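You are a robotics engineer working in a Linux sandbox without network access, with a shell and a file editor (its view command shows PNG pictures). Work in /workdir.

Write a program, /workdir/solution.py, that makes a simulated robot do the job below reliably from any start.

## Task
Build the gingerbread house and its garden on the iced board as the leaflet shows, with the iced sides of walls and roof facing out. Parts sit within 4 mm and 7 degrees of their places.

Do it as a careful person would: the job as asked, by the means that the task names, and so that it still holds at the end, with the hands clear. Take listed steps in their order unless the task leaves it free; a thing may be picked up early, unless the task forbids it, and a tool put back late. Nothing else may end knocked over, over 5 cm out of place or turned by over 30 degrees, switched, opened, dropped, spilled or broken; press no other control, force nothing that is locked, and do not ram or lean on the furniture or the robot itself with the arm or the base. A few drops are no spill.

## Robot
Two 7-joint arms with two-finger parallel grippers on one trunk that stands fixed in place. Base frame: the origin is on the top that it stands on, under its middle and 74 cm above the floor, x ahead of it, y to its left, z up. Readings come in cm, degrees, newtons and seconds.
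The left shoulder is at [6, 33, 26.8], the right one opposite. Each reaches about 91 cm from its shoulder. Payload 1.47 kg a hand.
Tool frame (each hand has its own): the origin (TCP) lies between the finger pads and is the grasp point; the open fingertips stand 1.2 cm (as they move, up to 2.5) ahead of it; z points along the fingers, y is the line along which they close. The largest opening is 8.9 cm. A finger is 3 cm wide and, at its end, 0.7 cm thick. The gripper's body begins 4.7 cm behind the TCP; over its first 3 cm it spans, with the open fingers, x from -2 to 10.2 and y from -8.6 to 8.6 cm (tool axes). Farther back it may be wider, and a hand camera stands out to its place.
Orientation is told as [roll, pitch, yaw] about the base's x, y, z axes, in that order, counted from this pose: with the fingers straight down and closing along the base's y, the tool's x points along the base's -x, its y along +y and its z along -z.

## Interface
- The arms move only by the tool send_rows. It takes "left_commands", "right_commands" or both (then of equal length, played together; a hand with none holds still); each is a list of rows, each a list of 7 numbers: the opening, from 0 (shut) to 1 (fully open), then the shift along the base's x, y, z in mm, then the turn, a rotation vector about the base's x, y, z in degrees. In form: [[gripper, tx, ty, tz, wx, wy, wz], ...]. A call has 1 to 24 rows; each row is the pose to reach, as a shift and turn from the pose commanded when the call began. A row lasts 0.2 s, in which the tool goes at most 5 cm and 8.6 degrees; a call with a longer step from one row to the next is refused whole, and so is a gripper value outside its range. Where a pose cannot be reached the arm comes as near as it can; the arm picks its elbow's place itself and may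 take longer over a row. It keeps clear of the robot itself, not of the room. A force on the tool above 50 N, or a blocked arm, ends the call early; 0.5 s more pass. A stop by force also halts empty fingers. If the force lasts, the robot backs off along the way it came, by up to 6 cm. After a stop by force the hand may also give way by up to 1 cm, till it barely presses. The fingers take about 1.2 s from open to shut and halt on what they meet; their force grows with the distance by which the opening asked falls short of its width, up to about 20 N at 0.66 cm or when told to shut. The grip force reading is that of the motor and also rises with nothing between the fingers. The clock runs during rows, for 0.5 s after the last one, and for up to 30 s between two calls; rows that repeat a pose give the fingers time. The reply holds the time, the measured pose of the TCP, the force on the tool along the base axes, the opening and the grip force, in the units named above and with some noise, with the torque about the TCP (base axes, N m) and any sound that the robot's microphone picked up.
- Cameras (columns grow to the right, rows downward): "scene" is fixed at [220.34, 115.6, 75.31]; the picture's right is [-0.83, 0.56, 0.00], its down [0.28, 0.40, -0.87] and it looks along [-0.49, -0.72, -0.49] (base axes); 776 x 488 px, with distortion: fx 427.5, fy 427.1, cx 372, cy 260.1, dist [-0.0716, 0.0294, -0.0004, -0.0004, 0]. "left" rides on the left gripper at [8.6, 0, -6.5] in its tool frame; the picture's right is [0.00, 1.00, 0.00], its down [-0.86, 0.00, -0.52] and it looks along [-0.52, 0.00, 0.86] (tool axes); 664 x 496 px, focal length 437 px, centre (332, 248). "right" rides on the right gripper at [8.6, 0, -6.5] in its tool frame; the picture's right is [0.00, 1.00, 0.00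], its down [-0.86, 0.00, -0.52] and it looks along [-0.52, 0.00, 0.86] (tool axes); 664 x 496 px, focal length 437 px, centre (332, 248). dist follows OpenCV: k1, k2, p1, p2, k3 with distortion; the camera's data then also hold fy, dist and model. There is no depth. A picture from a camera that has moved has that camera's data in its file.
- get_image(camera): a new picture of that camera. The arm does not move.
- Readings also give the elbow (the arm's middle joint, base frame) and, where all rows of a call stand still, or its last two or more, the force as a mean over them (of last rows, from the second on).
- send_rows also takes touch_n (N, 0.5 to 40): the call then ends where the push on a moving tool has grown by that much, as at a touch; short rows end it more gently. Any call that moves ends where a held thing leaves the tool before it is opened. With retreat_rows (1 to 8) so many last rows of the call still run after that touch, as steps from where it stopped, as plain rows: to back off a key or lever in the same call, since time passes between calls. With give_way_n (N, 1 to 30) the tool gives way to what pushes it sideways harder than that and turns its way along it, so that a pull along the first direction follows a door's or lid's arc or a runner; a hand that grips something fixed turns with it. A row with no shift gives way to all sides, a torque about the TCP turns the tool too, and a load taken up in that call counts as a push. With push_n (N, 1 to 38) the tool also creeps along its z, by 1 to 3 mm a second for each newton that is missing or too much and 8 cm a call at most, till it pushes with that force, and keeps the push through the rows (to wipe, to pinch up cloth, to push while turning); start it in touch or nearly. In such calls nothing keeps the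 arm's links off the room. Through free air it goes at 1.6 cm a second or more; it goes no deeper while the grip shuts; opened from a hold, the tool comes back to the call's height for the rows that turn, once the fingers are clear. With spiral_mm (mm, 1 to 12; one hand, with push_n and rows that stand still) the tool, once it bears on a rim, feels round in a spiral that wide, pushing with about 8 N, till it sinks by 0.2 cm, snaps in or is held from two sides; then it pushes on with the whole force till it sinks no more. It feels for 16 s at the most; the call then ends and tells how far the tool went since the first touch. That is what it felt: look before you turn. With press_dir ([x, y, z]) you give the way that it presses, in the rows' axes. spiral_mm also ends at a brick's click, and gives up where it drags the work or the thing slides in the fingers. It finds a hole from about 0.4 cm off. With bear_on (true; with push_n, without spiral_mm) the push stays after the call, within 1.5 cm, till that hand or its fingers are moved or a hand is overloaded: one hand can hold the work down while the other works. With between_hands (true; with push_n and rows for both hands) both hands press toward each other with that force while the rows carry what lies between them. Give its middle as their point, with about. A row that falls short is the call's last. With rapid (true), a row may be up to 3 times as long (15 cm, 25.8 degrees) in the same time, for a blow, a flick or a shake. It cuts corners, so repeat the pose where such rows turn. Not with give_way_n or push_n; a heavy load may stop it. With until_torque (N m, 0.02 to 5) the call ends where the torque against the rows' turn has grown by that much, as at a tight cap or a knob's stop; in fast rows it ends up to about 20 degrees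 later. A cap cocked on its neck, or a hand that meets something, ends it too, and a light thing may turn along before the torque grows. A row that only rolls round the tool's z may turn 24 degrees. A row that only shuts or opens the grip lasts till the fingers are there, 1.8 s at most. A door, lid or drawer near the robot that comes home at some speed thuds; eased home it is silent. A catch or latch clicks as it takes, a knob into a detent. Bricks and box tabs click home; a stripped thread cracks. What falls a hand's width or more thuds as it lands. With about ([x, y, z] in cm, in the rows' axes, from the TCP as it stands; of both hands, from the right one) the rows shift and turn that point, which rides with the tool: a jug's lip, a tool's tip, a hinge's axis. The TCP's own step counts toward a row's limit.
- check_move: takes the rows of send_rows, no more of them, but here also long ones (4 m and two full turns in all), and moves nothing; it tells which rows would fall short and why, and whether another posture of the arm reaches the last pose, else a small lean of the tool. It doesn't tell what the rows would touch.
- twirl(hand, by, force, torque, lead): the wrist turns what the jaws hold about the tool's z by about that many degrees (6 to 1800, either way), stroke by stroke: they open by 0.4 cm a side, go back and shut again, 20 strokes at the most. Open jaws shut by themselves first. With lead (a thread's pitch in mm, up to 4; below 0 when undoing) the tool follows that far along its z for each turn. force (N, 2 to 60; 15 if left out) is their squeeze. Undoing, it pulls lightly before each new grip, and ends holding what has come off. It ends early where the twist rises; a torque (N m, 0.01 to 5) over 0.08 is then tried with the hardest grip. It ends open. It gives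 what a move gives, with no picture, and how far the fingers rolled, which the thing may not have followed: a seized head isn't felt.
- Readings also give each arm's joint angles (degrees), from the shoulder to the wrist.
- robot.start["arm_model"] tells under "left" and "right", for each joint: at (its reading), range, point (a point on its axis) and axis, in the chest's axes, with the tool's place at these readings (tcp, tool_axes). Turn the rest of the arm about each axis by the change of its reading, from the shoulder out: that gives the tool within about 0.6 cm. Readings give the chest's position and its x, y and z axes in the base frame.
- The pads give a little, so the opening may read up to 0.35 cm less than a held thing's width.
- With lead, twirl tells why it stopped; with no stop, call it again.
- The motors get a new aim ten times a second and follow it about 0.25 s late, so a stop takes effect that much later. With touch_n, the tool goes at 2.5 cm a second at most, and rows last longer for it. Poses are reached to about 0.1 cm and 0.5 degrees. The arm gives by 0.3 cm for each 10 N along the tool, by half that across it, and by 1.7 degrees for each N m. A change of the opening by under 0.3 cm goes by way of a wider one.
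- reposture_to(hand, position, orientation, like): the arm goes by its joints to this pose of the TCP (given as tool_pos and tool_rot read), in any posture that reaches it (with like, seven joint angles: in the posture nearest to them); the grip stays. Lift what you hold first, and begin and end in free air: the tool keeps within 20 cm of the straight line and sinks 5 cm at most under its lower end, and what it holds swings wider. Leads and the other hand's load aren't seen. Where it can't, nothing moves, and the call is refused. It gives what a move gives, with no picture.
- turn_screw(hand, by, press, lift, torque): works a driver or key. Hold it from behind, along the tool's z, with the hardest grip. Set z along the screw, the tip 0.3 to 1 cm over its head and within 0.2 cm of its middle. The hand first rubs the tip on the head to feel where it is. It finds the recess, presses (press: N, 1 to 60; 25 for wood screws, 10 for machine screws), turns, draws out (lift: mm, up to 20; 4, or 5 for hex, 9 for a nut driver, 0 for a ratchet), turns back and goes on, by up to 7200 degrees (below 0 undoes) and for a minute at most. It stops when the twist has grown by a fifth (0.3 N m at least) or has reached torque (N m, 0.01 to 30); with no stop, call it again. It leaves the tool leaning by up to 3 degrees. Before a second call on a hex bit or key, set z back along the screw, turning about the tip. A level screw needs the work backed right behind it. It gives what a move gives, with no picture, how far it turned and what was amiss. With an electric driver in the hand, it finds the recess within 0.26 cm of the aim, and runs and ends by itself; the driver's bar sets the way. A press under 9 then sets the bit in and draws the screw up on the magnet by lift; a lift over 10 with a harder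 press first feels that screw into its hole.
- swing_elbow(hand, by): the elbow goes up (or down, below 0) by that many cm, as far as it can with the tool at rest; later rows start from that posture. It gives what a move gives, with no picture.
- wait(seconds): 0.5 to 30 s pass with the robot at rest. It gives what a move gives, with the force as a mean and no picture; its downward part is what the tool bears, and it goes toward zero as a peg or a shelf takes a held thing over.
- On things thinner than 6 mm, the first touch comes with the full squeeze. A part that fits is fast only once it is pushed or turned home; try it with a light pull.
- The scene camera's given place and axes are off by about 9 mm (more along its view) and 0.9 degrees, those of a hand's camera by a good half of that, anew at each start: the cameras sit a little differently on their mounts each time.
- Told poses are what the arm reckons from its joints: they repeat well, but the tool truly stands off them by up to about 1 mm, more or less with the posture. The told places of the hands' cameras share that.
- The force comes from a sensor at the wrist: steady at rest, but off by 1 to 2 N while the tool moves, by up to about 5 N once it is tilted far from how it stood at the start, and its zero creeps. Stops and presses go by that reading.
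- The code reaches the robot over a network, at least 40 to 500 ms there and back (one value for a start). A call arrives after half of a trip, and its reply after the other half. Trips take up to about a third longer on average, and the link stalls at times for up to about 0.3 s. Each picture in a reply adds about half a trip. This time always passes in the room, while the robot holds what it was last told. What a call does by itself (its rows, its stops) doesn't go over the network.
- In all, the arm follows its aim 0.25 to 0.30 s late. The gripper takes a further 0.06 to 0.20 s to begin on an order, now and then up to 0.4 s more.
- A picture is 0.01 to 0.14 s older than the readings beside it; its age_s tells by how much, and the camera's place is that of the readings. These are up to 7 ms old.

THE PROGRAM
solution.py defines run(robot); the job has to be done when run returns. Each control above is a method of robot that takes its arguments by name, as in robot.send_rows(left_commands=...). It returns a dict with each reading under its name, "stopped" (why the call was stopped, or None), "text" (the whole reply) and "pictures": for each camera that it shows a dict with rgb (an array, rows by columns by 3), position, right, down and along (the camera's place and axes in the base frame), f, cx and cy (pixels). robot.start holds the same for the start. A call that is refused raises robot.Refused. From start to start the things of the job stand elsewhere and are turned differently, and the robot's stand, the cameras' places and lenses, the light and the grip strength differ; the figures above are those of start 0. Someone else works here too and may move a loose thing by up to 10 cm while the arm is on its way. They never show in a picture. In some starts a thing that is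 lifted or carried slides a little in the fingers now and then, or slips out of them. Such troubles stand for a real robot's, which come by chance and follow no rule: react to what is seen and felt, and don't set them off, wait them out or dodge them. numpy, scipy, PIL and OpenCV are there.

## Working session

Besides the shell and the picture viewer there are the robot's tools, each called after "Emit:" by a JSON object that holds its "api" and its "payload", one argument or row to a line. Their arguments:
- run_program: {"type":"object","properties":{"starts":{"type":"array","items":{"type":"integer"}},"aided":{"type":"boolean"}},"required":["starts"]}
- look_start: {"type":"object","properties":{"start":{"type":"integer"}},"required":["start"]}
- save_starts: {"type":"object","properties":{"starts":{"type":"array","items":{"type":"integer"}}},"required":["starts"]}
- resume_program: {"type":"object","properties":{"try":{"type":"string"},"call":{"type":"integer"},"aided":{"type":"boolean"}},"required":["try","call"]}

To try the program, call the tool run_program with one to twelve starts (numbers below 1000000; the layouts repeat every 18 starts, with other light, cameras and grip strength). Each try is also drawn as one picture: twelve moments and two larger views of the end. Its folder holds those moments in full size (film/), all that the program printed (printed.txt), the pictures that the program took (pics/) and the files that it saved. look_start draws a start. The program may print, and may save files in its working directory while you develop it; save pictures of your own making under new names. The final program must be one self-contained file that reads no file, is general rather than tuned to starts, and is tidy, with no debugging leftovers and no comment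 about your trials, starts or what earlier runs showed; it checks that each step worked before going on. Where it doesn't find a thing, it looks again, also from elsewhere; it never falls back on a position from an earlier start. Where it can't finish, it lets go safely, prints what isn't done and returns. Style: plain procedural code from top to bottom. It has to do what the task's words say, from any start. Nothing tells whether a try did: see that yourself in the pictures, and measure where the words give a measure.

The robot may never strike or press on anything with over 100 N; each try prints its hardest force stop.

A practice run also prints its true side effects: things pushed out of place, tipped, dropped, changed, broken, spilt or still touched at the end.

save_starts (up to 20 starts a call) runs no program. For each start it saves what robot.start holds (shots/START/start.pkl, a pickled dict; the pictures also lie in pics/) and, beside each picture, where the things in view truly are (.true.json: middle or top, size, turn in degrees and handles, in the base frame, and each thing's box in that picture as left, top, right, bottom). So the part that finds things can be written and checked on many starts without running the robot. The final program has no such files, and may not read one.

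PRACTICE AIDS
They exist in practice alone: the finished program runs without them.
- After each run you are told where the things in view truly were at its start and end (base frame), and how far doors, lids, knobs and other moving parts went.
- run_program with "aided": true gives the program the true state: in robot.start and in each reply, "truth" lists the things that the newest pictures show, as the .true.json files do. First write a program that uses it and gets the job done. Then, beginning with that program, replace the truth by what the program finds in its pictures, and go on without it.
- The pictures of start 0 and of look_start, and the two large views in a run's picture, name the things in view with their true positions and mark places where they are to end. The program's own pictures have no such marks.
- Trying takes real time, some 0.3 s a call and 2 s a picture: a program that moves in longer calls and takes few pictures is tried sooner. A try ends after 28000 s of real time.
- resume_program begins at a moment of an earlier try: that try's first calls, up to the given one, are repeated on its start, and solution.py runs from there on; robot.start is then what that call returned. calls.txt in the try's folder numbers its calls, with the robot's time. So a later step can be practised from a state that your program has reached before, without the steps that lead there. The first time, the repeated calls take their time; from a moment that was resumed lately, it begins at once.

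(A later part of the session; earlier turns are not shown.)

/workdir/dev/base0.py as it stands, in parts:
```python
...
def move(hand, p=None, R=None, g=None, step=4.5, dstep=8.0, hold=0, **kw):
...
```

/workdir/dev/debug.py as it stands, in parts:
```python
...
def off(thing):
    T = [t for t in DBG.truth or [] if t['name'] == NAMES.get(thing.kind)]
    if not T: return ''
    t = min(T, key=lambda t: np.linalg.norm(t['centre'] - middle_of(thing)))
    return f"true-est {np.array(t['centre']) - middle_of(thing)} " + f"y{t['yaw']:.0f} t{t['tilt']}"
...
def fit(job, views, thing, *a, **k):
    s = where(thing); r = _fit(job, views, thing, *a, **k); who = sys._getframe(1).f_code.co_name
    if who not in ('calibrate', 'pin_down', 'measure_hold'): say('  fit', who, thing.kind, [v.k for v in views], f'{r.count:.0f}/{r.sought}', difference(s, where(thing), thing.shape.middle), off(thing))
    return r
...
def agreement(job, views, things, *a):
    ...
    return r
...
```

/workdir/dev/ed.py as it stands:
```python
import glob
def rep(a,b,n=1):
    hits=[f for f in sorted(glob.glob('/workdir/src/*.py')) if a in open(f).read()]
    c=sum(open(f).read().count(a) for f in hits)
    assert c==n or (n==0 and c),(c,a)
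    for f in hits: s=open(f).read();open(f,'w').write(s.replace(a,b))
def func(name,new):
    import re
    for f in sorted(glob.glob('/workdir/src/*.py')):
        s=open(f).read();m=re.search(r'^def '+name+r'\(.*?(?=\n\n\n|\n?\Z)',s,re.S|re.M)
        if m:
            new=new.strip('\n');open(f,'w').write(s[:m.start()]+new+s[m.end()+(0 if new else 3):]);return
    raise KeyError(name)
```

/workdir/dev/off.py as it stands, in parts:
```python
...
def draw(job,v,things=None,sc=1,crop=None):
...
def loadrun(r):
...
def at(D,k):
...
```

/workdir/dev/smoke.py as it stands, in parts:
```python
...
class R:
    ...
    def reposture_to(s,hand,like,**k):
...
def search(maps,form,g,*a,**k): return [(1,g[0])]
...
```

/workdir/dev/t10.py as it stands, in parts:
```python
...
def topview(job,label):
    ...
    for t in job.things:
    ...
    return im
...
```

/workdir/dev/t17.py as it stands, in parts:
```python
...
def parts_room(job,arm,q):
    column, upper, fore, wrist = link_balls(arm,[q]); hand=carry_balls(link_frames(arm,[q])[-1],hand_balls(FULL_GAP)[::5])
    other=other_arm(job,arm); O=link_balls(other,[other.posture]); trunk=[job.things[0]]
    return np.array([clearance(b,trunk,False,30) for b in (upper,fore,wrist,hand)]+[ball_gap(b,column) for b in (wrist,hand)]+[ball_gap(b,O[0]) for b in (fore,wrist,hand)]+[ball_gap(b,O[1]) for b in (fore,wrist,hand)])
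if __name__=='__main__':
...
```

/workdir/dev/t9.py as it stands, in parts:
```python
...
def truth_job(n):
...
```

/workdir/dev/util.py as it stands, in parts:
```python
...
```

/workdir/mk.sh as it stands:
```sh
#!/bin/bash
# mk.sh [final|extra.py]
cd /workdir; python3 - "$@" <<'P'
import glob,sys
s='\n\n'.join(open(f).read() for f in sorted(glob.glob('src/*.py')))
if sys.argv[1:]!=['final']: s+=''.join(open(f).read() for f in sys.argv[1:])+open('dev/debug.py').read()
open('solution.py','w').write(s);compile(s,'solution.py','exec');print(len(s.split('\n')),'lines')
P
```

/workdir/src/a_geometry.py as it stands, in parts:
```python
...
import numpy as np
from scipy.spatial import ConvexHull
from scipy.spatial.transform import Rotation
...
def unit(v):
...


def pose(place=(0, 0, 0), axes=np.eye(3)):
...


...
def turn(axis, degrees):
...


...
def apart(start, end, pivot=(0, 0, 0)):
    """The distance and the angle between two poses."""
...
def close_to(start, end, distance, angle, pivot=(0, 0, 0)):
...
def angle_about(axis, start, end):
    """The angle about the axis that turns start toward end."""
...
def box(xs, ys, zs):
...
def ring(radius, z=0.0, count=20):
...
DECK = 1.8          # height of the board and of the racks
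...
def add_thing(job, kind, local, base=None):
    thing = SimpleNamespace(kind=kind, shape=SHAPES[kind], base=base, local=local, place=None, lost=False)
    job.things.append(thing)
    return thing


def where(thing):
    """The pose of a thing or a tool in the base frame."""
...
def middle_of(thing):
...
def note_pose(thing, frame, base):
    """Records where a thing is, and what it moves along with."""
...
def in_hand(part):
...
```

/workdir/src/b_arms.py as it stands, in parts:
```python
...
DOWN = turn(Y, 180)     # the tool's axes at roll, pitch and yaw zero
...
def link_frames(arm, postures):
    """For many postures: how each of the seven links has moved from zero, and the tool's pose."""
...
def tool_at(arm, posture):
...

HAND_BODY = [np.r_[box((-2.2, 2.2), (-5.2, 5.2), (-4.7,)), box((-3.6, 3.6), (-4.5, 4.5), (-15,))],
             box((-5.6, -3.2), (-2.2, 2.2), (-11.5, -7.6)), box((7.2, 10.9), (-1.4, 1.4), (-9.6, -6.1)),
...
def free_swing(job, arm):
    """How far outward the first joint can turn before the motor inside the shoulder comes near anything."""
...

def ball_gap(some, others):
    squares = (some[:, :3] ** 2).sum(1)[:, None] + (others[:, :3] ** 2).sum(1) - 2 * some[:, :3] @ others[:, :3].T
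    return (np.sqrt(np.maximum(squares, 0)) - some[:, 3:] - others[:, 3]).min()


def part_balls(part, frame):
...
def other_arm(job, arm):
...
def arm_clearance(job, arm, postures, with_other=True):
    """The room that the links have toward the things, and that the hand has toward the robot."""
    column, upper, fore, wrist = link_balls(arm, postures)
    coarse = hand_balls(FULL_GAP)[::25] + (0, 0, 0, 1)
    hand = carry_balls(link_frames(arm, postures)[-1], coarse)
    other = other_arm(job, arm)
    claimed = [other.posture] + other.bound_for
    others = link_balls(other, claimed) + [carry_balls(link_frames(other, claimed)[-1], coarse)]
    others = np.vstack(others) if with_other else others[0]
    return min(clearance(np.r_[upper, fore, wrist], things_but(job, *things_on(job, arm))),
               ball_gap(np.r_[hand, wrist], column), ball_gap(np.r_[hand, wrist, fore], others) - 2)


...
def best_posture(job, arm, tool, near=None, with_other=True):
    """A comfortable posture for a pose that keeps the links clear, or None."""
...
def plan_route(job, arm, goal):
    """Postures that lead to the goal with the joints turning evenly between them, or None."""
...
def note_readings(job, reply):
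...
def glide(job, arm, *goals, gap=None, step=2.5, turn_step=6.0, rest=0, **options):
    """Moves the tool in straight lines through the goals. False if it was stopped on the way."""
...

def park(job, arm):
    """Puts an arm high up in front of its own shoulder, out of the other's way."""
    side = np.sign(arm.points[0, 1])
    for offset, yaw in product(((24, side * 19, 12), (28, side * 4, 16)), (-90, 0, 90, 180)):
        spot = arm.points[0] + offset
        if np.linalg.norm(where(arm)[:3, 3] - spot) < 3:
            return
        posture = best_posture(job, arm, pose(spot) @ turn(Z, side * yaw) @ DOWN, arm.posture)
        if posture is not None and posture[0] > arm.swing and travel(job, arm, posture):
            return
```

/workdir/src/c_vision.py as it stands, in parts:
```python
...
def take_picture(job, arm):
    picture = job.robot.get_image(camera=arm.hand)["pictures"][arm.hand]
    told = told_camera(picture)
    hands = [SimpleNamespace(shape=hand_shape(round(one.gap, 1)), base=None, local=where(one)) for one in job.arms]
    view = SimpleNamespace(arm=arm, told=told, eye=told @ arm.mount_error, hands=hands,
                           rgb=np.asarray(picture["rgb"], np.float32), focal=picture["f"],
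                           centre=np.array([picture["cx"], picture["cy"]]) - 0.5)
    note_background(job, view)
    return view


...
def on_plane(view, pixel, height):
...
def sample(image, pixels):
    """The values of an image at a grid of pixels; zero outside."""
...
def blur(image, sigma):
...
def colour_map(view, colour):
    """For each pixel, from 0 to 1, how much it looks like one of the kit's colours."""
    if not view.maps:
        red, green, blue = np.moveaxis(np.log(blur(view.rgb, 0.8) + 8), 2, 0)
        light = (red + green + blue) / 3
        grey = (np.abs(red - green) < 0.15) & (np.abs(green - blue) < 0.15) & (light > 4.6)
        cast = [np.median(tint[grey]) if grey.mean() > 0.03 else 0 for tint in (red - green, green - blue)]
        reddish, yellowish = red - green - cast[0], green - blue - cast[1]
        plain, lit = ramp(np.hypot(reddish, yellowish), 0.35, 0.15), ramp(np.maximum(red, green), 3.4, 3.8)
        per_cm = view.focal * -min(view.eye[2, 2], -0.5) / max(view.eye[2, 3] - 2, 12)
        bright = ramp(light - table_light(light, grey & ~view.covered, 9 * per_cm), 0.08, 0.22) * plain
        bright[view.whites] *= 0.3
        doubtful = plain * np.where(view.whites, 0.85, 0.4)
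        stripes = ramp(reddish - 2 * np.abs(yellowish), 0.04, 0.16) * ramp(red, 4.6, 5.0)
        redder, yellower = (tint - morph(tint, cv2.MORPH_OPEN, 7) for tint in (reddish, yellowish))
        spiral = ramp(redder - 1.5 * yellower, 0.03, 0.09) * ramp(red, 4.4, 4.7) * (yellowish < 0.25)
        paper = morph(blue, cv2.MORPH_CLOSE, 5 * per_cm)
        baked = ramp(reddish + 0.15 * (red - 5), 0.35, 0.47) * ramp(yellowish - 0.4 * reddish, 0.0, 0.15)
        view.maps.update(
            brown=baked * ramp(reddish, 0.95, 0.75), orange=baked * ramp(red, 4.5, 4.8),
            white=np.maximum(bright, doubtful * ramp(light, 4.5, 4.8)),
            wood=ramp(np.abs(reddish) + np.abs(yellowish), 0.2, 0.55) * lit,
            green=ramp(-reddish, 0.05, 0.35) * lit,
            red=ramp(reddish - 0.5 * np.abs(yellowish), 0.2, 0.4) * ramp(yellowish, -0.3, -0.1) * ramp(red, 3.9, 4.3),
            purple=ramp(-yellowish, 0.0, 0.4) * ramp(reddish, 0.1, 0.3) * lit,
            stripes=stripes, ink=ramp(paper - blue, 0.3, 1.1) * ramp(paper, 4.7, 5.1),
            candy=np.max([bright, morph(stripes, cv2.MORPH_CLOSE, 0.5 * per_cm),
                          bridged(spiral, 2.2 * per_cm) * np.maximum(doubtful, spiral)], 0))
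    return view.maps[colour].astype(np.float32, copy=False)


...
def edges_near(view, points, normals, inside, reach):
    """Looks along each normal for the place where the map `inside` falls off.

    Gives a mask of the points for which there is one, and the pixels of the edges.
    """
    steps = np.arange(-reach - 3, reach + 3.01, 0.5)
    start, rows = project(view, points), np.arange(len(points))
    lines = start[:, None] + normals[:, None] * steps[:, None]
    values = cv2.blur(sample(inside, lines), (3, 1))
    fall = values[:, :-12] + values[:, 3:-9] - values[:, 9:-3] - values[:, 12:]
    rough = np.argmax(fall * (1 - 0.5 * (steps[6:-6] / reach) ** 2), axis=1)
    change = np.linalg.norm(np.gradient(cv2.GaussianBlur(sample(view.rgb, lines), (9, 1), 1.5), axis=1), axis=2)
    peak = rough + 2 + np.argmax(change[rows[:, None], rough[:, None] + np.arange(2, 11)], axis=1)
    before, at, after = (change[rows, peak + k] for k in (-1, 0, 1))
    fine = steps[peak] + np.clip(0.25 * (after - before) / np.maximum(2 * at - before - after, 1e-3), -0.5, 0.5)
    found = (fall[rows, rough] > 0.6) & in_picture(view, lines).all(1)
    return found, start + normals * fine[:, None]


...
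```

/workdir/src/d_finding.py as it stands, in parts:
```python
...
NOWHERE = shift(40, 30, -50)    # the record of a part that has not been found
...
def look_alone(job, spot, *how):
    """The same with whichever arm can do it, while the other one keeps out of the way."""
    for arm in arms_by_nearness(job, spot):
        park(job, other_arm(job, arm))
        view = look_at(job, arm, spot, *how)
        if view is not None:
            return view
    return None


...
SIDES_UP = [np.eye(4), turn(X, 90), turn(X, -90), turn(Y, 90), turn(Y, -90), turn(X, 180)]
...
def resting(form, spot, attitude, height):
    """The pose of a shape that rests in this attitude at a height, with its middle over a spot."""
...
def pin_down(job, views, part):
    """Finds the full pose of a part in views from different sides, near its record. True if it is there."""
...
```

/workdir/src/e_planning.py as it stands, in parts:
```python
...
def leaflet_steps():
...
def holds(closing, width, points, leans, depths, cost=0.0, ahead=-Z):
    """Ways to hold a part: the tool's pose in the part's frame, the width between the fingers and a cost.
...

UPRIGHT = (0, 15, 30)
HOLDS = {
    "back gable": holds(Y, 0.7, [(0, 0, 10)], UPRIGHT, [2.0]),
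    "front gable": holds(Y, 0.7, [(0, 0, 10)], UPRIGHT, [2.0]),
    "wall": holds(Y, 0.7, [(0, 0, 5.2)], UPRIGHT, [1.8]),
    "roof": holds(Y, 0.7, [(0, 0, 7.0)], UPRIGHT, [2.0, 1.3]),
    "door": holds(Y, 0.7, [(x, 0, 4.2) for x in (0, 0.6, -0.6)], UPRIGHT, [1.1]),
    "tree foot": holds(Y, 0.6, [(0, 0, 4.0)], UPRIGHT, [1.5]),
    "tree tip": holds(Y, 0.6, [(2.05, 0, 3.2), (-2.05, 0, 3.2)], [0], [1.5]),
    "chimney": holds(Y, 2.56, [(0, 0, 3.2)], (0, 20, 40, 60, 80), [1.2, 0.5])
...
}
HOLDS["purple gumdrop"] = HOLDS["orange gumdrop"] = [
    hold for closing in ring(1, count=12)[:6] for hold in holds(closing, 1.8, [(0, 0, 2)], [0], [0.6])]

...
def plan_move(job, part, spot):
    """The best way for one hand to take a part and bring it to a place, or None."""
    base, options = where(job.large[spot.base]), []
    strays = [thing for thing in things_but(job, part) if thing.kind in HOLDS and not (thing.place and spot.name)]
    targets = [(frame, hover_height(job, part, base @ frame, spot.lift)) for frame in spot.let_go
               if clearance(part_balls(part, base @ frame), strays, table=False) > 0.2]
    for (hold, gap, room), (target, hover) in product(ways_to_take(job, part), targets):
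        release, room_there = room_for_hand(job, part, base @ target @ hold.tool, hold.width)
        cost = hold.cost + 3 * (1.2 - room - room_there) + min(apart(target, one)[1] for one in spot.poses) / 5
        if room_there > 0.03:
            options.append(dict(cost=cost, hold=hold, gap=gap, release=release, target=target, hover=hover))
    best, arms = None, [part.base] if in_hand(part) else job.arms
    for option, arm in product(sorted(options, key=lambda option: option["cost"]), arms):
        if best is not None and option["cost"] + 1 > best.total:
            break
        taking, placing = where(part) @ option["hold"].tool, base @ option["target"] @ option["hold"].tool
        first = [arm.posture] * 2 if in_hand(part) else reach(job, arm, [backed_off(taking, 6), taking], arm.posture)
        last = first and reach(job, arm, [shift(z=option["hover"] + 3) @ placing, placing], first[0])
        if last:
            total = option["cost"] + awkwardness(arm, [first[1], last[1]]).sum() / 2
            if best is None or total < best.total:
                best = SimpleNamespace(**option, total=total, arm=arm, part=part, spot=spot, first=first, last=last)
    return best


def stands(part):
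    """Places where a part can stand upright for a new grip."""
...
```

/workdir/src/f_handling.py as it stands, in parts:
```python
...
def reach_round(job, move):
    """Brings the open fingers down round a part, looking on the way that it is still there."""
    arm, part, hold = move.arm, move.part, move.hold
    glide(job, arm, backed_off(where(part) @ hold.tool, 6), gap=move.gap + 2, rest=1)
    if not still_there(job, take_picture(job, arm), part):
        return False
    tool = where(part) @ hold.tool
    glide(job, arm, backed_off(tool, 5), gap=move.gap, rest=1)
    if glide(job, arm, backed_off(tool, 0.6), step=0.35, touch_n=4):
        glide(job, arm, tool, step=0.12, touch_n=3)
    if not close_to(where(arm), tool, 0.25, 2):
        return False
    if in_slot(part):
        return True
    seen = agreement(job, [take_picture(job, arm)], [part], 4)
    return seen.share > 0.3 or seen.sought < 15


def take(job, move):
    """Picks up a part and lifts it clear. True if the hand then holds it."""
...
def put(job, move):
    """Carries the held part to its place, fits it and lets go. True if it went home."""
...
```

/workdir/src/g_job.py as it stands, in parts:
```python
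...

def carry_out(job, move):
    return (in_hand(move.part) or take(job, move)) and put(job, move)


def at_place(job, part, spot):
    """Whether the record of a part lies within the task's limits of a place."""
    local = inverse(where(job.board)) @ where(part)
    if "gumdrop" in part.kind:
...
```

```bash
cd /workdir && cp -r src /tmp/src_before25 && cat > /tmp/p.py <<'E'
exec(open('dev/ed.py').read())
# memory
rep('''                           rgb=np.asarray(picture["rgb"], np.float32), focal=picture["f"],''','''                           rgb=np.asarray(picture["rgb"], np.uint8), focal=picture["f"],''')
rep('np.log(blur(view.rgb, 0.8) + 8)','np.log(blur(np.float32(view.rgb), 0.8) + 8)')
rep('''        view.maps.update(
''','''        maps = dict(
''')
rep('''    return view.maps[colour].astype(np.float32, copy=False)''','''        view.maps = {name: np.uint8(255 * image + 0.5) for name, image in maps.items()}
    return np.float32(view.maps[colour]) / 255''')
rep('''    change = np.linalg.norm(np.gradient(cv2.GaussianBlur(sample(view.rgb, lines), (9, 1), 1.5), axis=1), axis=2)''','''    shades = cv2.GaussianBlur(sample(np.float32(view.rgb), lines), (9, 1), 1.5)
    change = np.linalg.norm(np.gradient(shades, axis=1), axis=2)''')
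func('ball_gap','''
def ball_gap(some, others):
    return min((cKDTree(others[others[:, 3] == radius, :3]).query(some[:, :3])[0] - some[:, 3]).min() - radius
               for radius in np.unique(others[:, 3]))
''')
rep('from scipy.spatial import ConvexHull','from scipy.spatial import ConvexHull, cKDTree')
# other arm
rep('''               ball_gap(np.r_[hand, wrist], column), ball_gap(np.r_[hand, wrist, fore], others) - 2)''','''               ball_gap(np.r_[hand, wrist], column), ball_gap(np.r_[hand, wrist, fore, upper], others) - ARMS_APART)''')
rep('''HAND_BODY = [np.r_[box((-2.2''','''ARMS_APART = 4.0    # the robot keeps about this much room between its arms
HAND_BODY = [np.r_[box((-2.2''')
func('travel','''
def reposture(job, arm, posture, halvings=2):
    """Turns the joints evenly into a posture, in shorter legs where the robot won't go in one."""
    tool = tool_at(arm, posture)
    angles = Rotation.from_matrix((tool @ DOWN)[:3, :3]).as_euler("xyz", degrees=True)
    try:
        note_readings(job, job.robot.reposture_to(hand=arm.hand, position=tool[:3, 3].tolist(),
                                                  orientation=angles.tolist(), like=posture.tolist()))
    except job.robot.Refused:
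        if halvings:
            return all(reposture(job, arm, end, halvings - 1) for end in ((arm.posture + posture) / 2, posture))
        glide(job, arm, *link_frames(arm, np.linspace(arm.posture, posture, 4)[1:])[-1])
    return close_to(where(arm), tool, 1.0, 4.0)


def travel(job, arm, goal):
    """Takes the arm through free air into a posture. False if it can't get there."""
    route = plan_route(job, arm, goal)
    return route is not None and all(reposture(job, arm, posture) for posture in route)
''')
func('park','''
def park(job, arm):
    """Puts an arm high up in front of its own shoulder, out of the other's way."""
    side = np.sign(arm.points[0, 1])
    for offset, yaw in product(((24, 19, 12), (31, 25, 10), (28, 4, 16)), (-90, 0, 90, 180)):
        spot = arm.points[0] + np.multiply(offset, (1, side, 1))
        if np.linalg.norm(where(arm)[:3, 3] - spot) < 3 and arm_clearance(job, arm, [arm.posture]) > 0.7:
            return
        posture = best_posture(job, arm, pose(spot) @ turn(Z, side * yaw) @ DOWN, arm.posture)
        if posture is not None and posture[0] > arm.swing and travel(job, arm, posture):
            return


def make_way_for(job, arm, postures=()):
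    """Parks the other arm, clear of this one and of the postures that it is bound for."""
    arm.bound_for = list(postures)
    park(job, other_arm(job, arm))
    arm.bound_for = []
''')
rep('''    arm, part, hold = move.arm, move.part, move.hold
    park(job, other_arm(job, arm))
''','''    arm, part, hold = move.arm, move.part, move.hold
    make_way_for(job, arm, move.first + move.last)
''')
rep('''        park(job, other_arm(job, arm))
        view = look_at''','''        make_way_for(job, arm)
        view = look_at''')
rep('''    park(job, other_arm(job, arm))
    middle, views''','''    make_way_for(job, arm)
    middle, views''')
rep('''    park(job, other_arm(job, arm))
    return home''','''    make_way_for(job, arm)
    return home''')
# gumdrops
func('settle','''
def level_attitudes(part):
    """The attitudes near its record in which a part can rest on a level surface. A gumdrop's ends look much alike."""
    axes = where(part)[:3, :3]
    if "gumdrop" in part.kind:
        return [turn(Z, angle_about(Z, Y, axes[:, 2])) @ side for side in SIDES_UP[:3]]
    up = axes @ np.round(axes[2] * 0.6)
    if up[2] < 0.95:
        return []
    return [turn(unit(np.cross(up, Z)), np.degrees(np.arccos(min(up[2], 1)))) @ pose(axes=axes)]


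def settle(job, views, part):
    """Makes the record of a part exactly level, unless the views agree clearly better with a tilt."""
    frame, middle, form, results = where(part), middle_of(part), part.shape, []
    tilted = agreement(job, views, [part], 2.5)
    for attitude in level_attitudes(part):
        levels = [resting(form, middle, attitude, height) for height in (0, DECK)]
        note_pose(part, min(levels, key=lambda level: apart(frame, level, form.middle)[0]), part.base)
        fit(job, views, part, (0.3, 0.3, 0.01, 0.05, 0.05, 5), (6, 4, 3))
        results.append((agreement(job, views, [part], 1.2).share, where(part)))
    if results:
        note_pose(part, max(results, key=lambda result: result[0])[1], part.base)
        nearly = close_to(frame, where(part), 0.3, 5, form.middle)
        if not nearly and agreement(job, views, [part], 2.5).count < 0.88 * tilted.count:
            note_pose(part, frame, part.base)
''')
rep('''HOLDS["purple gumdrop"] = HOLDS["orange gumdrop"] = [
    hold for closing in ring(1, count=12)[:6] for hold in holds(closing, 1.8, [(0, 0, 2)], [0], [0.6])]''','''HOLDS["purple gumdrop"] = HOLDS["orange gumdrop"] = gumdrop_holds()''')
rep('''UPRIGHT = (0, 15, 30)
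''','''def gumdrop_holds():
    """From straight above, or at a slant at which the fingers clear the ground whether it lies or stands."""
    slants = ((0, 2.0, 0.6, 0), (45, 0.9, -0.5, 2), (30, 0.1, -1.2, 2), (60, 1.46, -0.06, 2))
    return [hold for closing, (lean, height, depth, cost) in product(ring(1, count=12)[:6], slants)
            for hold in holds(closing, 1.8, [(0, 0, height)], [lean], [depth], cost)]


UPRIGHT = (0, 15, 30)
''')
# failed holds
rep('place=None, lost=False)','place=None, lost=False,\n                            failed_holds=[])')
rep('''        cost = hold.cost + 3 * (1.2 - room - room_there) + min(apart(target, one)[1] for one in spot.poses) / 5
''','''        cost = (hold.cost + 2 * sum(hold is failed for failed in part.failed_holds) + 3 * (1.2 - room - room_there)
                + min(apart(target, one)[1] for one in spot.poses) / 5)
''')
func('carry_out','''
def carry_out(job, move):
    done = (in_hand(move.part) or take(job, move)) and put(job, move)
    if not done:
        move.part.failed_holds.append(move.hold)
    return done
''')
E
python3 /tmp/p.py && ./mk.sh && python3 dev/lint.py; cat dev/t15.py dev/t9.py dev/t10.py; grep -h "pin_down.*gumdrop" runs/024_start15/log.txt | cut -c1-150
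```

```text
1969 lines
unused []
long []
# replay pin_down calls of a run
exec(open('dev/off.py').read())
import re
NAMES={'chimney':'chimney cookie','cane':'candy cane'}
for r in sys.argv[1:]:
    D=loadrun(r);n=0
    for l in open(f'runs/{r}/log.txt'):
        m=re.search(r' p(\d+)\] pin_down (cane|chimney) (\w+)',l)
        if not m: continue
        n+=1
        if n>4: break
        k=int(m[1]);job,v=at(D,k);_,u=at(D,k-1)
        c=on_plane(v,v.centre,1);[(setattr(w,'eye',w.told@w.arm.mount_error)) for w in (u,v)]
        p=min([t for t in job.things if t.kind==m[2]],key=lambda t:np.linalg.norm(middle_of(t)-c))
        t=time.time();ok=pin_down(job,[u,v],p);a=agreement(job,[u,v],[p]);lk=likeness(evidence(job,[u,v],p),p.shape,where(p)[None])[0]
        T=[x for x in v.truth if x['name']==NAMES[m[2]]]
        d=min([np.array(x['centre'])-middle_of(p) for x in T],key=np.linalg.norm) if T else None
        print(r[-2:],k,m[2],m[3][0],ok,f'{a.share:.2f} {lk:.2f}',d,where(p)[2,:3],round(time.time()-t))
exec(open('dev/off.py').read())
import json,re
def truth_job(n):
    d=pickle.load(open(f'shots/{n}/start.pkl','rb'));job=mkjob(d);job.large={}
    L=open('v/summ.txt').read().split('== ')[n+1].split('\n')[1:]
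    T=[]
    for l in L:
        m=re.match(r'\s*(.*?) (\[.*?\]) \[.*?\] (\S+) (\S+) (\[.*?\])',l)
        if m: T.append((m[1],np.array(eval(m[2])),float(m[3]),float(m[4]),eval(m[5])))
    g=lambda name:[t for t in T if t[0]==name]
    P=lambda t:pose(t[1]*(1,1,0))@turn(Z,t[2])
    add_thing(job,'trunk',np.eye(4))
    for k,F in(('board',P(g('iced board')[0])),('house rack',P(g('gable with window')[0])@shift(7,-9)),('garden rack',P(g('red door cookie')[0])@shift(-3.5,-2))):
        job.large[k]=r=add_thing(job,k,F)
        for part,*s in PACKED.get(k,[]): add_thing(job,part,pose(s),r)
    job.board=job.large['board'];add_thing(job,'clutter',where(job.large['house rack']))
    job.large['leaflet']=add_thing(job,'leaflet',pose(job.board.local[:3,3])@turn(Z,135 if n==8 else 90)@shift(0,18))
    for k,name in(('chimney','chimney cookie'),('cane','candy cane')):
        for t in g(name):
            att=turn(Z,t[2])@(np.eye(4) if t[3]<10 else turn(Y,90) if k=='chimney' and 3<t[4][1]<4 else turn(X,90))
            add_thing(job,k,resting(job,SHAPES[k],t[1],att))
    return job
if __name__=='__main__':
  for n in map(int,sys.argv[1:]):
    job=truth_job(n);out=[];t0=time.time()
    for s in leaflet_steps():
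        part=[p for p in job.things if p.kind==s.kind and p.place is None][0]
        t=time.time();m=plan_move(job,part,s)
        out.append(f"{s.kind[:2]+s.kind[-3:]}:"+(f"{m.arm.hand[0]}{m.hold.cost:.1f}/{m.cost:.1f}/{m.total:.1f}" if m else 'NONE'))
        note_pose(part,where(job.board)@s.poses[0],job.board);part.place=s
    print(n,round(time.time()-t0),' '.join(out))
exec(open('dev/t9.py').read().split("if __name__")[0])
def built(n,upto='cane'):
    job=truth_job(n)
    for a in job.arms: a.swing=free_swing(job,a)
    for s in leaflet_steps():
        if s.kind==upto: break
        part=[p for p in job.things if p.kind==s.kind and p.place is None][0]
        note_pose(part,where(job.board)@s.poses[0],job.board);part.place=s
    return job
def topview(job,label):
    im=np.full((250,400,3),200,np.uint8);f=lambda P:np.c_[200-P[:,1]*3,235-P[:,0]*3].round().astype(np.int32)
    col=dict(white=(255,255,255),wood=(230,170,100),dark=(90,90,90),brown=(140,70,10),candy=(255,0,0),green=(0,130,0),red=(150,0,0),purple=(130,0,200),orange=(255,120,0))
    for t in job.things:
        for p in t.shape.pieces: cv2.fillConvexPoly(im,cv2.convexHull(f(carry(where(t),p.corners))),(170,190,255) if t.kind=='leaflet' else col[p.colour])
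    for a in job.arms: cv2.circle(im,tuple(f(a.points[:1])[0].tolist()),19,(0,0,0),1)
    return im
if __name__=='__main__':
  for n in map(int,sys.argv[1:]):
    job=built(n);out=[]
    for s in [s for s in leaflet_steps() if s.kind=='cane']:
        for _ in range(4):
            t=time.time();m=next(filter(None,(plan_way(job,c,[s]) for c in job.things if c.kind=='cane' and c.place is None)),None)
            if m is None: out.append(f'NONE {time.time()-t:.0f}s');break
            out.append(f"{m.arm.hand[0]} w{m.hold.width:.0f} c{m.hold.cost} t{m.total:.1f}>{m.spot.base[:1]}{'' if m.spot.lift else '_'} {time.time()-t:.0f}s")
            m.part.base,m.part.local=job.large[m.spot.base],m.target
            if m.spot is s: m.part.place=s;out.append('|');break
    print(n,' '.join(out),flush=True)
[1201 2436s/4797 p306] pin_down orange gumdrop True [54.03 33.46  2.68] [ 0.01 -0.03 -1.  ] true-est [-0.03 -0.06  0.62] y90 t0 cpu 1.5
[1238 2507s/4916 p318] pin_down purple gumdrop True [53.44 26.97  3.25] [0. 0. 1.] true-est [0.56 6.43 0.05] y90 t0 cpu 1.3
[1246 2522s/4939 p322] pin_down purple gumdrop True [53.52 39.04  2.8 ] [-0.01 -0.02 -1.  ] true-est [ 0.48 -5.64  0.5 ] y90 t0 cpu 1.3
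[1288 2596s/5061 p332] pin_down purple gumdrop True [53.57 39.01  3.25] [-0. -0.  1.] true-est [ 0.43 -5.61  0.05] y90 t0 cpu 1.3
[1292 2614s/5092 p334] pin_down orange gumdrop True [54.15 33.57  3.25] [ 0. -0. -1.] true-est [-0.15 -0.17  0.05] y90 t0 cpu 1.5
```

```bash
cd /workdir && python3 - <<'E'
exec(open('dev/ed.py').read())
rep('''        nearly = close_to(frame, where(part), 0.3, 5, form.middle)
        if not nearly and''','''        nearly = close_to(frame, where(part), 0.3, 5, form.middle) or frame[2, 2] < -0.9
        if not nearly and''')
E
cat > dev/t18.py <<'E'
# replay gumdrop pin_downs
exec(open('dev/off.py').read())
import re
_ag=agreement
def agreement(job,views,things,within=1.8):
    r=_ag(job,views,things,within)
    if sys._getframe(1).f_code.co_name=='settle': S.append(f'{r.count:.0f}/{r.sought}')
    return r
ims=[]
for r in sys.argv[1:]:
    D=loadrun(r)
    for l in open(f'runs/{r}/log.txt'):
        m=re.search(r' p(\d+)\] pin_down (\w+ gumdrop) True',l)
        if not m: continue
        k=int(m[1]);job,v=at(D,k);_,u=at(D,k-1);S=[]
        c=on_plane(v,v.centre,3)
        p=min([t for t in job.things if t.kind==m[2]],key=lambda t:np.linalg.norm(middle_of(t)-c))
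        t=time.time();ok=pin_down(job,[u,v],p)
        print(r[-2:],k,ok,S,middle_of(p),where(p)[:3,2],round(time.time()-t))
        if abs(where(p)[2,2])<.9: ims+=[draw(job,w,[p],3,130) for w in (u,v)]
if ims: cv2.imwrite('v/m.png',np.vstack([np.hstack(ims[i:i+4]) for i in range(0,len(ims)//4*4,4)])[...,::-1])
E
python3 dev/t18.py 024_start{2,11,14,8,15}
```

```text
t2 181 True ['58/58', '69/72', '23/85', '20/85'] [48.51 22.11  3.26] [-0.  0.  1.] 1
t2 209 True ['62/62', '68/74', '24/86', '24/86'] [48.52 22.12  3.27] [-0. -0.  1.] 1
11 200 True ['56/56', '66/68', '21/82', '25/81'] [52.99 29.99  3.26] [ 0. -0.  1.] 1
11 210 True ['58/58', '69/70', '19/82', '16/82'] [52.99 29.97  3.26] [-0. -0.  1.] 1
14 199 True ['74/75', '75/76', '27/90', '28/90', '76/76'] [53.38 12.97  3.25] [ 0. -0.  1.] 1
14 224 True ['62/62', '70/73', '18/88', '19/88'] [55.31 13.69  3.26] [-0.  0.  1.] 1
14 226 True ['63/63', '72/74', '18/89', '17/89'] [55.31 13.69  3.25] [0. 0. 1.] 1
14 233 True ['88/89', '8/74', '54/90', '84/90', '88/90'] [57.57 17.88  2.7 ] [-0.46  0.89 -0.  ] 1
14 235 True ['87/88', '13/74', '56/90', '84/89', '88/89'] [57.57 17.88  2.7 ] [-0.46  0.89 -0.  ] 1
t8 132 True ['90/90', '8/74', '57/90', '87/90', '90/90'] [27.37 20.41  2.7 ] [ 0.89 -0.46 -0.  ] 1
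t8 142 True ['89/89', '11/74', '55/89', '85/89', '89/89'] [27.36 20.41  2.7 ] [ 0.88 -0.47 -0.  ] 1
t8 151 True ['70/70', '63/70', '37/74', '27/74', '69/70'] [13.41 23.98  3.26] [0. 0. 1.] 1
t8 153 True ['69/70', '64/70', '39/74', '29/74', '69/70'] [13.38 24.    3.26] [ 0. -0.  1.] 1
15 306 True ['44/46', '40/55', '11/73', '11/73'] [54.02 33.43  3.25] [-0. -0.  1.] 1
15 318 True ['50/50', '46/52', '13/73', '18/74', '51/52'] [53.43 26.98  3.25] [-0.  0.  1.] 1
15 322 True ['52/53', '45/53', '11/71', '10/70'] [53.48 39.02  3.26] [-0.  0.  1.] 1
15 332 True ['53/53', '45/54', '14/73', '18/73', '53/54'] [53.57 39.01  3.25] [0. 0. 1.] 1
15 334 True ['51/55', '37/54', '20/73', '14/73', '46/54'] [54.01 33.43  3.26] [-0. -0.  1.] 1
```

View /workdir/v/m.png

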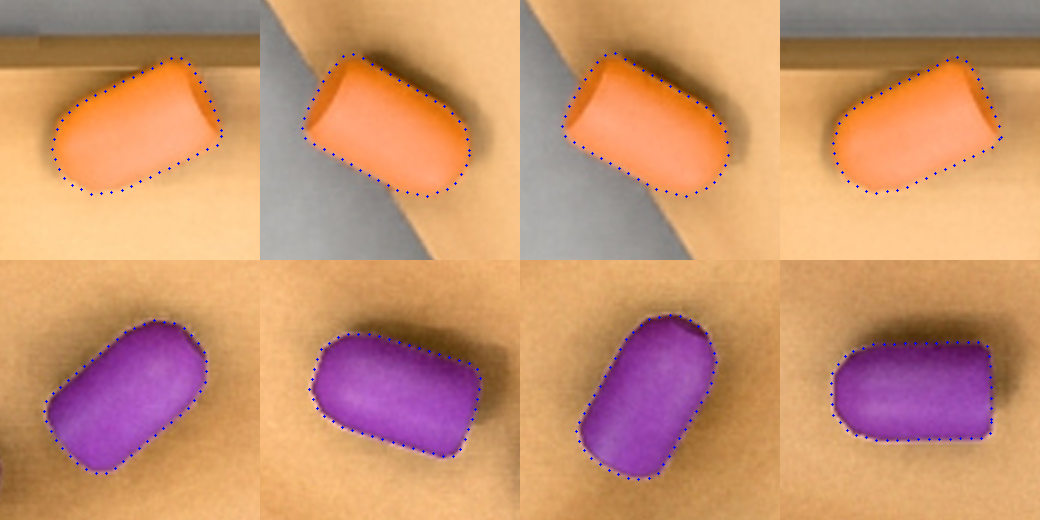

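```bash
cd /workdir && python3 - <<'E'
exec(open('dev/ed.py').read())
rep('''    "tree foot": holds(Y, 0.6, [(0, 0, 4.0)], UPRIGHT, [1.5]),
    "tree tip": holds(Y, 0.6, [(2.05, 0, 3.2), (-2.05, 0, 3.2)], [0], [1.5]),''','''    "tree foot": holds(X, 3.64, [(0, 0, 3.15)], [0], [0.45]) + holds(Y, 0.6, [(0, 0, 4.0)], UPRIGHT, [1.5], 6),
    "tree tip": holds(X, 3.64, [(0, 0, 1.9)], [0], [0.45])
    + holds(Y, 0.6, [(2.05, 0, 3.2), (-2.05, 0, 3.2)], [0], [1.5], 6),''')
E
sed -i 's/resting(job,SHAPES\[k\],t\[1\],att))/resting(SHAPES[k],t[1],att,ground(job,t[1])))/' dev/t9.py
python3 dev/t9.py 0 1 2 3 4 5 6 7 8 > /tmp/a.txt & python3 dev/t9.py 9 10 11 12 13 14 15 16 17 > /tmp/b.txt; wait; cat /tmp/a.txt /tmp/b.txt | sed -E 's/[a-z ]{5}:/ /g; s/([lr])0.0\//\1/g; s/  +/ /g'
```

```text
0 7 r0.0/0.9 r0.0/0.8 r0.0/0.8 r0.5/0.5/1.4 l1.0/1.0/1.8 r0.2/1.3 l3.6/4.2 NONE l0.0/0.7 l0.0/2.3 l1.1/2.2 l1.1/2.4 NONE NONE l1.2/1.8 l1.2/2.2 l1.2/2.2 l1.2/1.9
1 8 r0.0/1.0 r0.0/1.2 r0.0/0.9 r0.0/0.7 l1.0/1.0/2.0 l1.0/1.2/2.2 l3.6/4.4 l0.5/0.5/1.5 l0.0/0.6 l0.0/0.7 r1.1/2.0 l1.1/1.9 NONE NONE l1.2/1.7 l1.2/2.1 l1.2/2.1 l1.2/1.7
2 8 r0.0/1.2 r0.0/1.0 r0.0/1.2 r0.5/0.5/1.2 l1.0/1.0/2.0 r0.2/1.1 l0.5/4.1/5.3 l0.5/0.5/1.2 l0.0/1.4 l0.0/2.1 r1.1/2.4 l1.1/1.8 NONE NONE l1.2/2.2 l1.2/2.1 l1.2/1.8 l1.2/1.8
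3 8 r0.0/0.8 r0.0/0.8 r0.0/0.7 r0.0/0.9 l1.0/1.0/1.9 r0.2/1.1 r0.5/4.1/4.8 NONE r0.0/0.9 l0.0/2.1 r1.1/2.0 l1.1/2.0 NONE NONE l1.2/3.4 l1.2/2.1 l1.2/2.2 l1.2/1.7
4 8 r0.5/0.5/1.7 r0.0/0.8 r0.0/0.9 r0.5/0.5/1.4 l1.0/1.0/1.9 r0.2/1.0 r0.5/4.1/5.2 l0.3/0.3/1.0 r0.0/0.8 l0.0/0.6 r1.1/2.0 l1.1/1.9 NONE NONE l1.2/2.2 l1.2/2.1 l1.2/2.2 l1.2/1.8
5 8 r0.0/1.0 r0.0/0.9 r0.0/1.0 r0.0/0.9 l1.0/1.0/1.8 r0.5/0.7/1.6 l3.6/4.9 l0.0/0.9 l0.0/1.7 l0.0/0.7 l1.1/1.9 l1.1/2.0 NONE NONE l1.2/2.3 l1.2/2.1 l1.2/2.1 l1.2/1.8
6 7 l0.0/0.8 r0.0/1.2 NONE NONE l1.0/1.0/1.8 l0.2/1.1 l3.6/4.1 NONE l0.0/0.5 l0.0/0.6 l1.1/2.0 l1.1/2.2 NONE NONE l1.2/2.2 l1.2/1.7 l1.2/1.8 l1.2/2.1
7 8 r0.0/0.9 r0.0/0.9 r0.0/0.8 r1.0/1.0/1.8 l1.0/1.0/1.8 r0.2/1.1 l0.5/4.1/5.1 l0.0/0.6 l0.0/0.8 NONE r1.1/2.0 r1.1/2.4 NONE NONE l1.2/1.8 l1.2/2.2 l1.2/2.1 l1.2/1.8
8 9 r0.0/0.7 r0.0/1.4 r0.0/0.8 r0.0/0.7 r1.5/1.5/2.4 r0.2/1.1 r0.5/4.1/4.4 r0.5/0.5/1.1 r0.0/0.7 r0.0/0.7 r1.1/2.0 r1.1/2.0 NONE NONE r1.2/1.8 l1.2/2.1 r1.2/1.9 l1.2/5.1
9 9 r0.5/0.5/1.7 r0.5/0.5/1.1 r0.0/0.7 r0.5/0.5/1.3 l1.0/1.0/1.7 r0.2/1.2 l0.5/4.1/5.1 l0.5/0.5/1.8 l0.0/0.7 l0.0/0.6 l1.1/2.0 l1.1/1.9 NONE NONE l1.2/3.1 l1.2/2.3 l1.2/2.2 l1.2/1.8
10 8 r0.0/1.2 r0.0/1.1 r0.0/1.0 r0.5/0.5/1.5 l1.0/1.0/2.4 r0.2/1.1 l3.6/4.9 l2.0/3.0/4.9 l0.0/0.8 l0.0/0.8 l1.1/2.1 l1.1/1.9 NONE NONE l1.2/2.5 l1.2/3.4 l1.2/1.8 l1.2/1.8
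11 7 r0.0/1.1 r0.0/1.2 r0.0/0.8 r0.0/0.7 l1.0/1.0/2.1 r1.0/1.2/2.1 r3.6/4.6 l0.2/1.0 l0.0/0.7 l0.0/0.9 l1.1/1.9 l1.1/2.0 NONE l0.6/1.3/2.8 l1.2/1.7 l1.2/2.0 l1.2/1.9 l1.2/1.9
12 10 l1.0/1.0/4.1 NONE NONE NONE l1.0/1.0/1.8 l1.0/1.2/2.8 l0.5/4.1/5.3 l1.0/1.0/2.5 l0.0/1.9 l0.0/0.7 l1.1/2.1 l1.1/1.9 NONE NONE l1.2/2.2 l1.2/2.2 l1.2/2.1 l1.2/1.8
13 8 r0.0/1.0 r0.0/1.3 r0.0/1.0 r0.0/0.8 l1.0/1.0/2.2 r0.5/0.7/1.9 l3.6/5.0 l0.0/0.9 l0.0/0.7 l0.0/1.0 r1.1/1.9 r1.1/2.2 NONE l0.6/0.6/2.8 l1.2/1.9 l1.2/2.1 l1.2/2.1 l1.2/2.1
14 9 r0.0/1.2 r0.0/1.0 r0.0/1.4 r0.5/0.5/1.5 r1.5/1.5/2.5 r0.2/1.1 r1.0/5.0/5.6 NONE r0.0/0.8 r0.0/0.9 r1.1/2.0 r1.1/2.0 NONE NONE r1.2/2.2 r1.2/1.8 l1.2/2.5 l1.2/2.2
15 9 r0.0/0.8 r0.0/0.7 r0.0/0.9 r0.0/1.0 l1.0/1.0/1.7 l0.5/0.7/1.7 l3.6/4.3 l0.5/0.5/1.4 l0.0/0.6 l0.0/0.7 l1.1/1.9 l1.1/2.0 NONE NONE l1.2/1.8 l1.2/3.3 l1.2/1.8 l1.2/2.2
16 9 r0.0/0.8 r0.0/1.3 r0.0/1.0 r0.0/0.6 l1.0/1.0/2.2 r1.0/1.2/2.2 l3.6/5.2 r0.5/0.5/1.5 r0.0/1.0 l0.0/1.1 l1.1/2.0 r1.1/2.1 NONE NONE l1.2/1.8 l1.2/2.1 l1.2/2.1 l1.2/2.2
17 8 r0.0/1.0 r0.0/1.4 r0.5/0.5/1.5 r0.0/0.8 l1.0/1.0/2.4 r0.2/2.1 r3.6/5.0 NONE r0.0/1.0 r0.0/1.5 l1.1/2.0 r1.1/2.1 NONE NONE l1.2/1.9 l1.2/2.1 l1.2/2.2 l1.2/2.4
```

```bash
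cd /workdir && cat > dev/t19.py <<'E'
exec(open('dev/t10.py').read().split("\nif __name__")[0])
exec(open('dev/t17.py').read().split("\nif __name__")[0].split('\n',1)[1])
ims=[]
for n in (12,6):
  for ARMS_APART in (2,3,4):
    job=truth_job(n)
    if n==6: [t for t in job.things if t.kind=='chimney'][0].local=NOWHERE
    for a in job.arms: a.swing=free_swing(job,a)
    for s in leaflet_steps()[:4]:
        part=[p for p in job.things if p.kind==s.kind and p.place is None][0]
        m=plan_move(job,part,s)
        print(n,ARMS_APART,s.name,middle_of(part)[:2],(where(job.board)@s.poses[0])[:2,3],m and (m.arm.hand,m.hold.cost,round(m.total,1),np.min([parts_room(job,m.arm,q) for q in m.first+m.last],0).round(1)[:9]))
        note_pose(part,where(job.board)@s.poses[0],job.board);part.place=s
  ims.append(topview(truth_job(n),''))
cv2.imwrite('v/m.png',np.hstack(ims)[...,::-1])
E
python3 dev/t19.py; ls -d runs/*start12; grep -h "=====" runs/0*_start12/log.txt | head -8 | cut -c1-150
```

```text
12 2 gable with the window [ 33.9 -42.9] [34.41 -7.14] ('left', 1.0, np.float64(4.1), array([11.5, 15.6, 22.7, 21.8, 42.1, 39.2, 16. , 11.9, 13.9]))
12 2 left wall [ 49.21 -45.32] [ 39.09 -11.25] None
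12 2 right wall [ 51.4 -31.5] [37.96 -2.02] None
12 2 gable with the doorway [ 41.31 -44.07] [42.65 -6.13] None
12 3 gable with the window [ 33.9 -42.9] [34.41 -7.14] ('left', 1.0, np.float64(4.1), array([11.5, 15.6, 22.7, 21.8, 42.1, 39.2, 16. , 11.9, 13.9]))
12 3 left wall [ 49.21 -45.32] [ 39.09 -11.25] None
12 3 right wall [ 51.4 -31.5] [37.96 -2.02] None
12 3 gable with the doorway [ 41.31 -44.07] [42.65 -6.13] None
12 4 gable with the window [ 33.9 -42.9] [34.41 -7.14] ('left', 1.0, np.float64(4.1), array([11.5, 15.6, 22.7, 21.8, 42.1, 39.2, 16. , 11.9, 13.9]))
12 4 left wall [ 49.21 -45.32] [ 39.09 -11.25] None
12 4 right wall [ 51.4 -31.5] [37.96 -2.02] None
12 4 gable with the doorway [ 41.31 -44.07] [42.65 -6.13] None
6 2 gable with the window [ 40.7 -18. ] [46.57 21.45] ('left', 0.0, np.float64(0.8), array([14.1, 19. , 26. , 28.6, 23.7, 26.9, 27.9, 23.6, 23.2]))
6 2 left wall [ 56.18 -17.19] [49.85 16.15] ('right', 0.0, np.float64(1.2), array([15.1, 21.3, 30. , 30. , 33.2, 37.8, 31.8, 28.5, 34.3]))
6 2 right wall [55.45 -3.21] [51.46 25.3 ] ('left', 0.0, np.float64(1.0), array([16. , 26.7, 30. , 30. , 26.2, 33.7, 45.1, 40.6, 43.5]))
6 2 gable with the doorway [ 48.19 -17.61] [54.74 20.  ] ('left', 0.0, np.float64(1.0), array([16. , 23.2, 30. , 30. , 31.5, 35.2, 33.3, 28.9, 30.1]))
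6 3 gable with the window [ 40.7 -18. ] [46.57 21.45] ('left', 0.0, np.float64(0.8), array([14.1, 19. , 26. , 28.6, 23.7, 26.9, 27.9, 23.6, 23.2]))
6 3 left wall [ 56.18 -17.19] [49.85 16.15] ('right', 0.0, np.float64(1.2), array([15.1, 21.3, 30. , 30. , 33.2, 37.8, 31.8, 28.5, 34.3]))
6 3 right wall [55.45 -3.21] [51.46 25.3 ] ('left', 0.0, np.float64(1.0), array([16. , 26.7, 30. , 30. , 26.2, 33.7, 45.1, 40.6, 43.5]))
6 3 gable with the doorway [ 48.19 -17.61] [54.74 20.  ] ('left', 0.0, np.float64(1.0), array([16. , 23.2, 30. , 30. , 31.5, 35.2, 33.3, 28.9, 30.1]))
6 4 gable with the window [ 40.7 -18. ] [46.57 21.45] ('left', 0.0, np.float64(0.8), array([14.1, 19. , 26. , 28.6, 23.7, 26.9, 27.9, 23.6, 23.2]))
6 4 left wall [ 56.18 -17.19] [49.85 16.15] ('right', 0.0, np.float64(1.2), array([15.1, 21.3, 30. , 30. , 33.2, 37.8, 31.8, 28.5, 34.3]))
6 4 right wall [55.45 -3.21] [51.46 25.3 ] ('left', 0.0, np.float64(1.0), array([16. , 26.7, 30. , 30. , 26.2, 33.7, 45.1, 40.6, 43.5]))
6 4 gable with the doorway [ 48.19 -17.61] [54.74 20.  ] ('left', 0.0, np.float64(1.0), array([16. , 23.2, 30. , 30. , 31.5, 35.2, 33.3, 28.9, 30.1]))
runs/016_start12
runs/018_start12
[60 120s/159 p22] plan_move ===== gable with the window right 0.00 0.00 1.90 gap 2.10 2.10 hover 2.20
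[94 169s/220 p31] plan_move ===== left wall right 0.50 0.50 3.87 gap 2.10 2.10 hover 9.20
[131 219s/283 p42] plan_move ===== right wall right 0.00 0.00 1.43 gap 2.10 2.10 hover 9.20
[159 259s/332 p51] plan_move ===== gable with the doorway right 0.50 0.50 1.60 gap 2.10 2.10 hover 8.20
[188 302s/391 p60] plan_move ===== door left 1.00 1.00 1.67 gap 2.10 2.10 hover 11.20
[281 424s/574 p79] plan_move ===== rack left 0.00 0.00 0.64 gap None 2.10 hover 2.20
[299 446s/625 p87] plan_move ===== door left 1.00 1.00 1.67 gap 2.10 2.10 hover 11.20
[385 546s/812 p108] plan_move ===== rack left 0.00 0.00 0.60 gap None 2.10 hover 2.20
```

View /workdir/v/m.png

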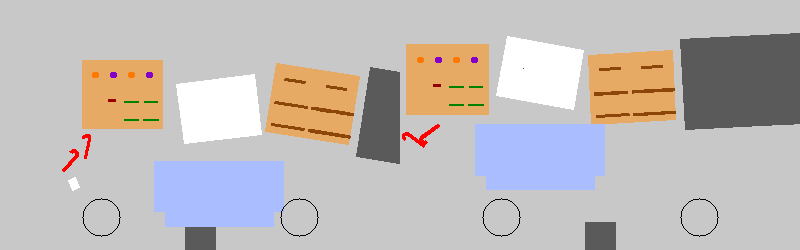

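```bash
cd /workdir && for n in $(seq 0 17); do f=$(grep -l "locate" runs/0*_start$n/log.txt | tail -1); echo -n "$n $f "; grep "locate" $f | head -3 | sed -E 's/.*locate //; s/ cpu.*//' | tr '\n' '|'; echo; done
```

```text
0 runs/023_start0/log.txt 0.33 [25.6  2.4] 88.00|0.42 [25.6  2.8] 88.00|0.31 [44.   5.6] 104.00|
1 runs/018_start1/log.txt 0.38 [28.4 -2.4] 84.00|0.44 [28.4 -2. ] 88.00|0.35 [43.2  2.4] 88.00|
2 runs/024_start2/log.txt 0.46 [28.4 -1.6] 96.00|0.43 [28.4 -1.6] 96.00|0.26 [46.  -7.6] 92.00|
3 runs/023_start3/log.txt 0.28 [ 24.8 -11.2] -48.00|0.37 [27.2 -4.4] 92.00|0.33 [46.  -2.8] 92.00|
4 runs/018_start4/log.txt 0.38 [26.8  3.2] 92.00|0.43 [27.2  2.8] 92.00|0.33 [45.2 -6. ] 92.00|
5 runs/018_start5/log.txt 0.26 [31.6  6. ] -136.00|0.42 [27.6 -2. ] 92.00|0.33 [40.8 -3.2] 92.00|
6 runs/023_start6/log.txt 0.42 [32.8 28.8] 92.00|0.36 [32.4 28.8] 92.00|0.23 [53.6 20.8] 80.00|
7 runs/024_start7/log.txt 0.42 [27.2 -3.2] 92.00|0.41 [27.6 -2.8] 92.00|0.31 [42.8 -2.8] 92.00|
8 runs/024_start8/log.txt 0.41 [ 30.8 -21.2] 132.00|0.44 [ 30.8 -21.2] 132.00|0.41 [40.  -5.2] 136.00|
9 runs/018_start9/log.txt 0.40 [27.6 -2.8] 88.00|0.46 [27.6 -2.4] 88.00|0.35 [44.   0.4] 92.00|
10 runs/024_start10/log.txt 0.40 [28.4 -0.8] 92.00|0.42 [28.4 -0.8] 92.00|0.33 [42.  -2.8] 92.00|
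11 runs/024_start11/log.txt 0.47 [26.4  0.4] 88.00|0.43 [26.4  0.8] 88.00|0.27 [48.4  1.6] -4.00|
12 runs/018_start12/log.txt 0.27 [ 23.6 -10.8] -28.00|0.38 [25.6 -2.4] 84.00|0.31 [42. -6.] 96.00|
13 runs/018_start13/log.txt 0.44 [26.8 -4.8] 84.00|0.44 [26.8 -4.8] 84.00|0.33 [46.8 -5.2] 4.00|
14 runs/024_start14/log.txt 0.45 [29.2 -5.2] 88.00|0.41 [29.6 -4.4] 92.00|0.38 [ 48.8 -14.4] 92.00|
15 runs/024_start15/log.txt 0.49 [26.4  2.4] 88.00|0.47 [26.8  2.4] 88.00|0.41 [48.   6.8] 84.00|
16 runs/024_start16/log.txt 0.45 [27.2  0. ] 84.00|0.45 [26.8  0. ] 84.00|0.39 [48.  -4.8] 12.00|
17 runs/023_start17/log.txt 0.40 [26.8 -4.4] 84.00|0.47 [27.2 -3.6] 88.00|0.37 [48.  -6.8] -4.00|
```

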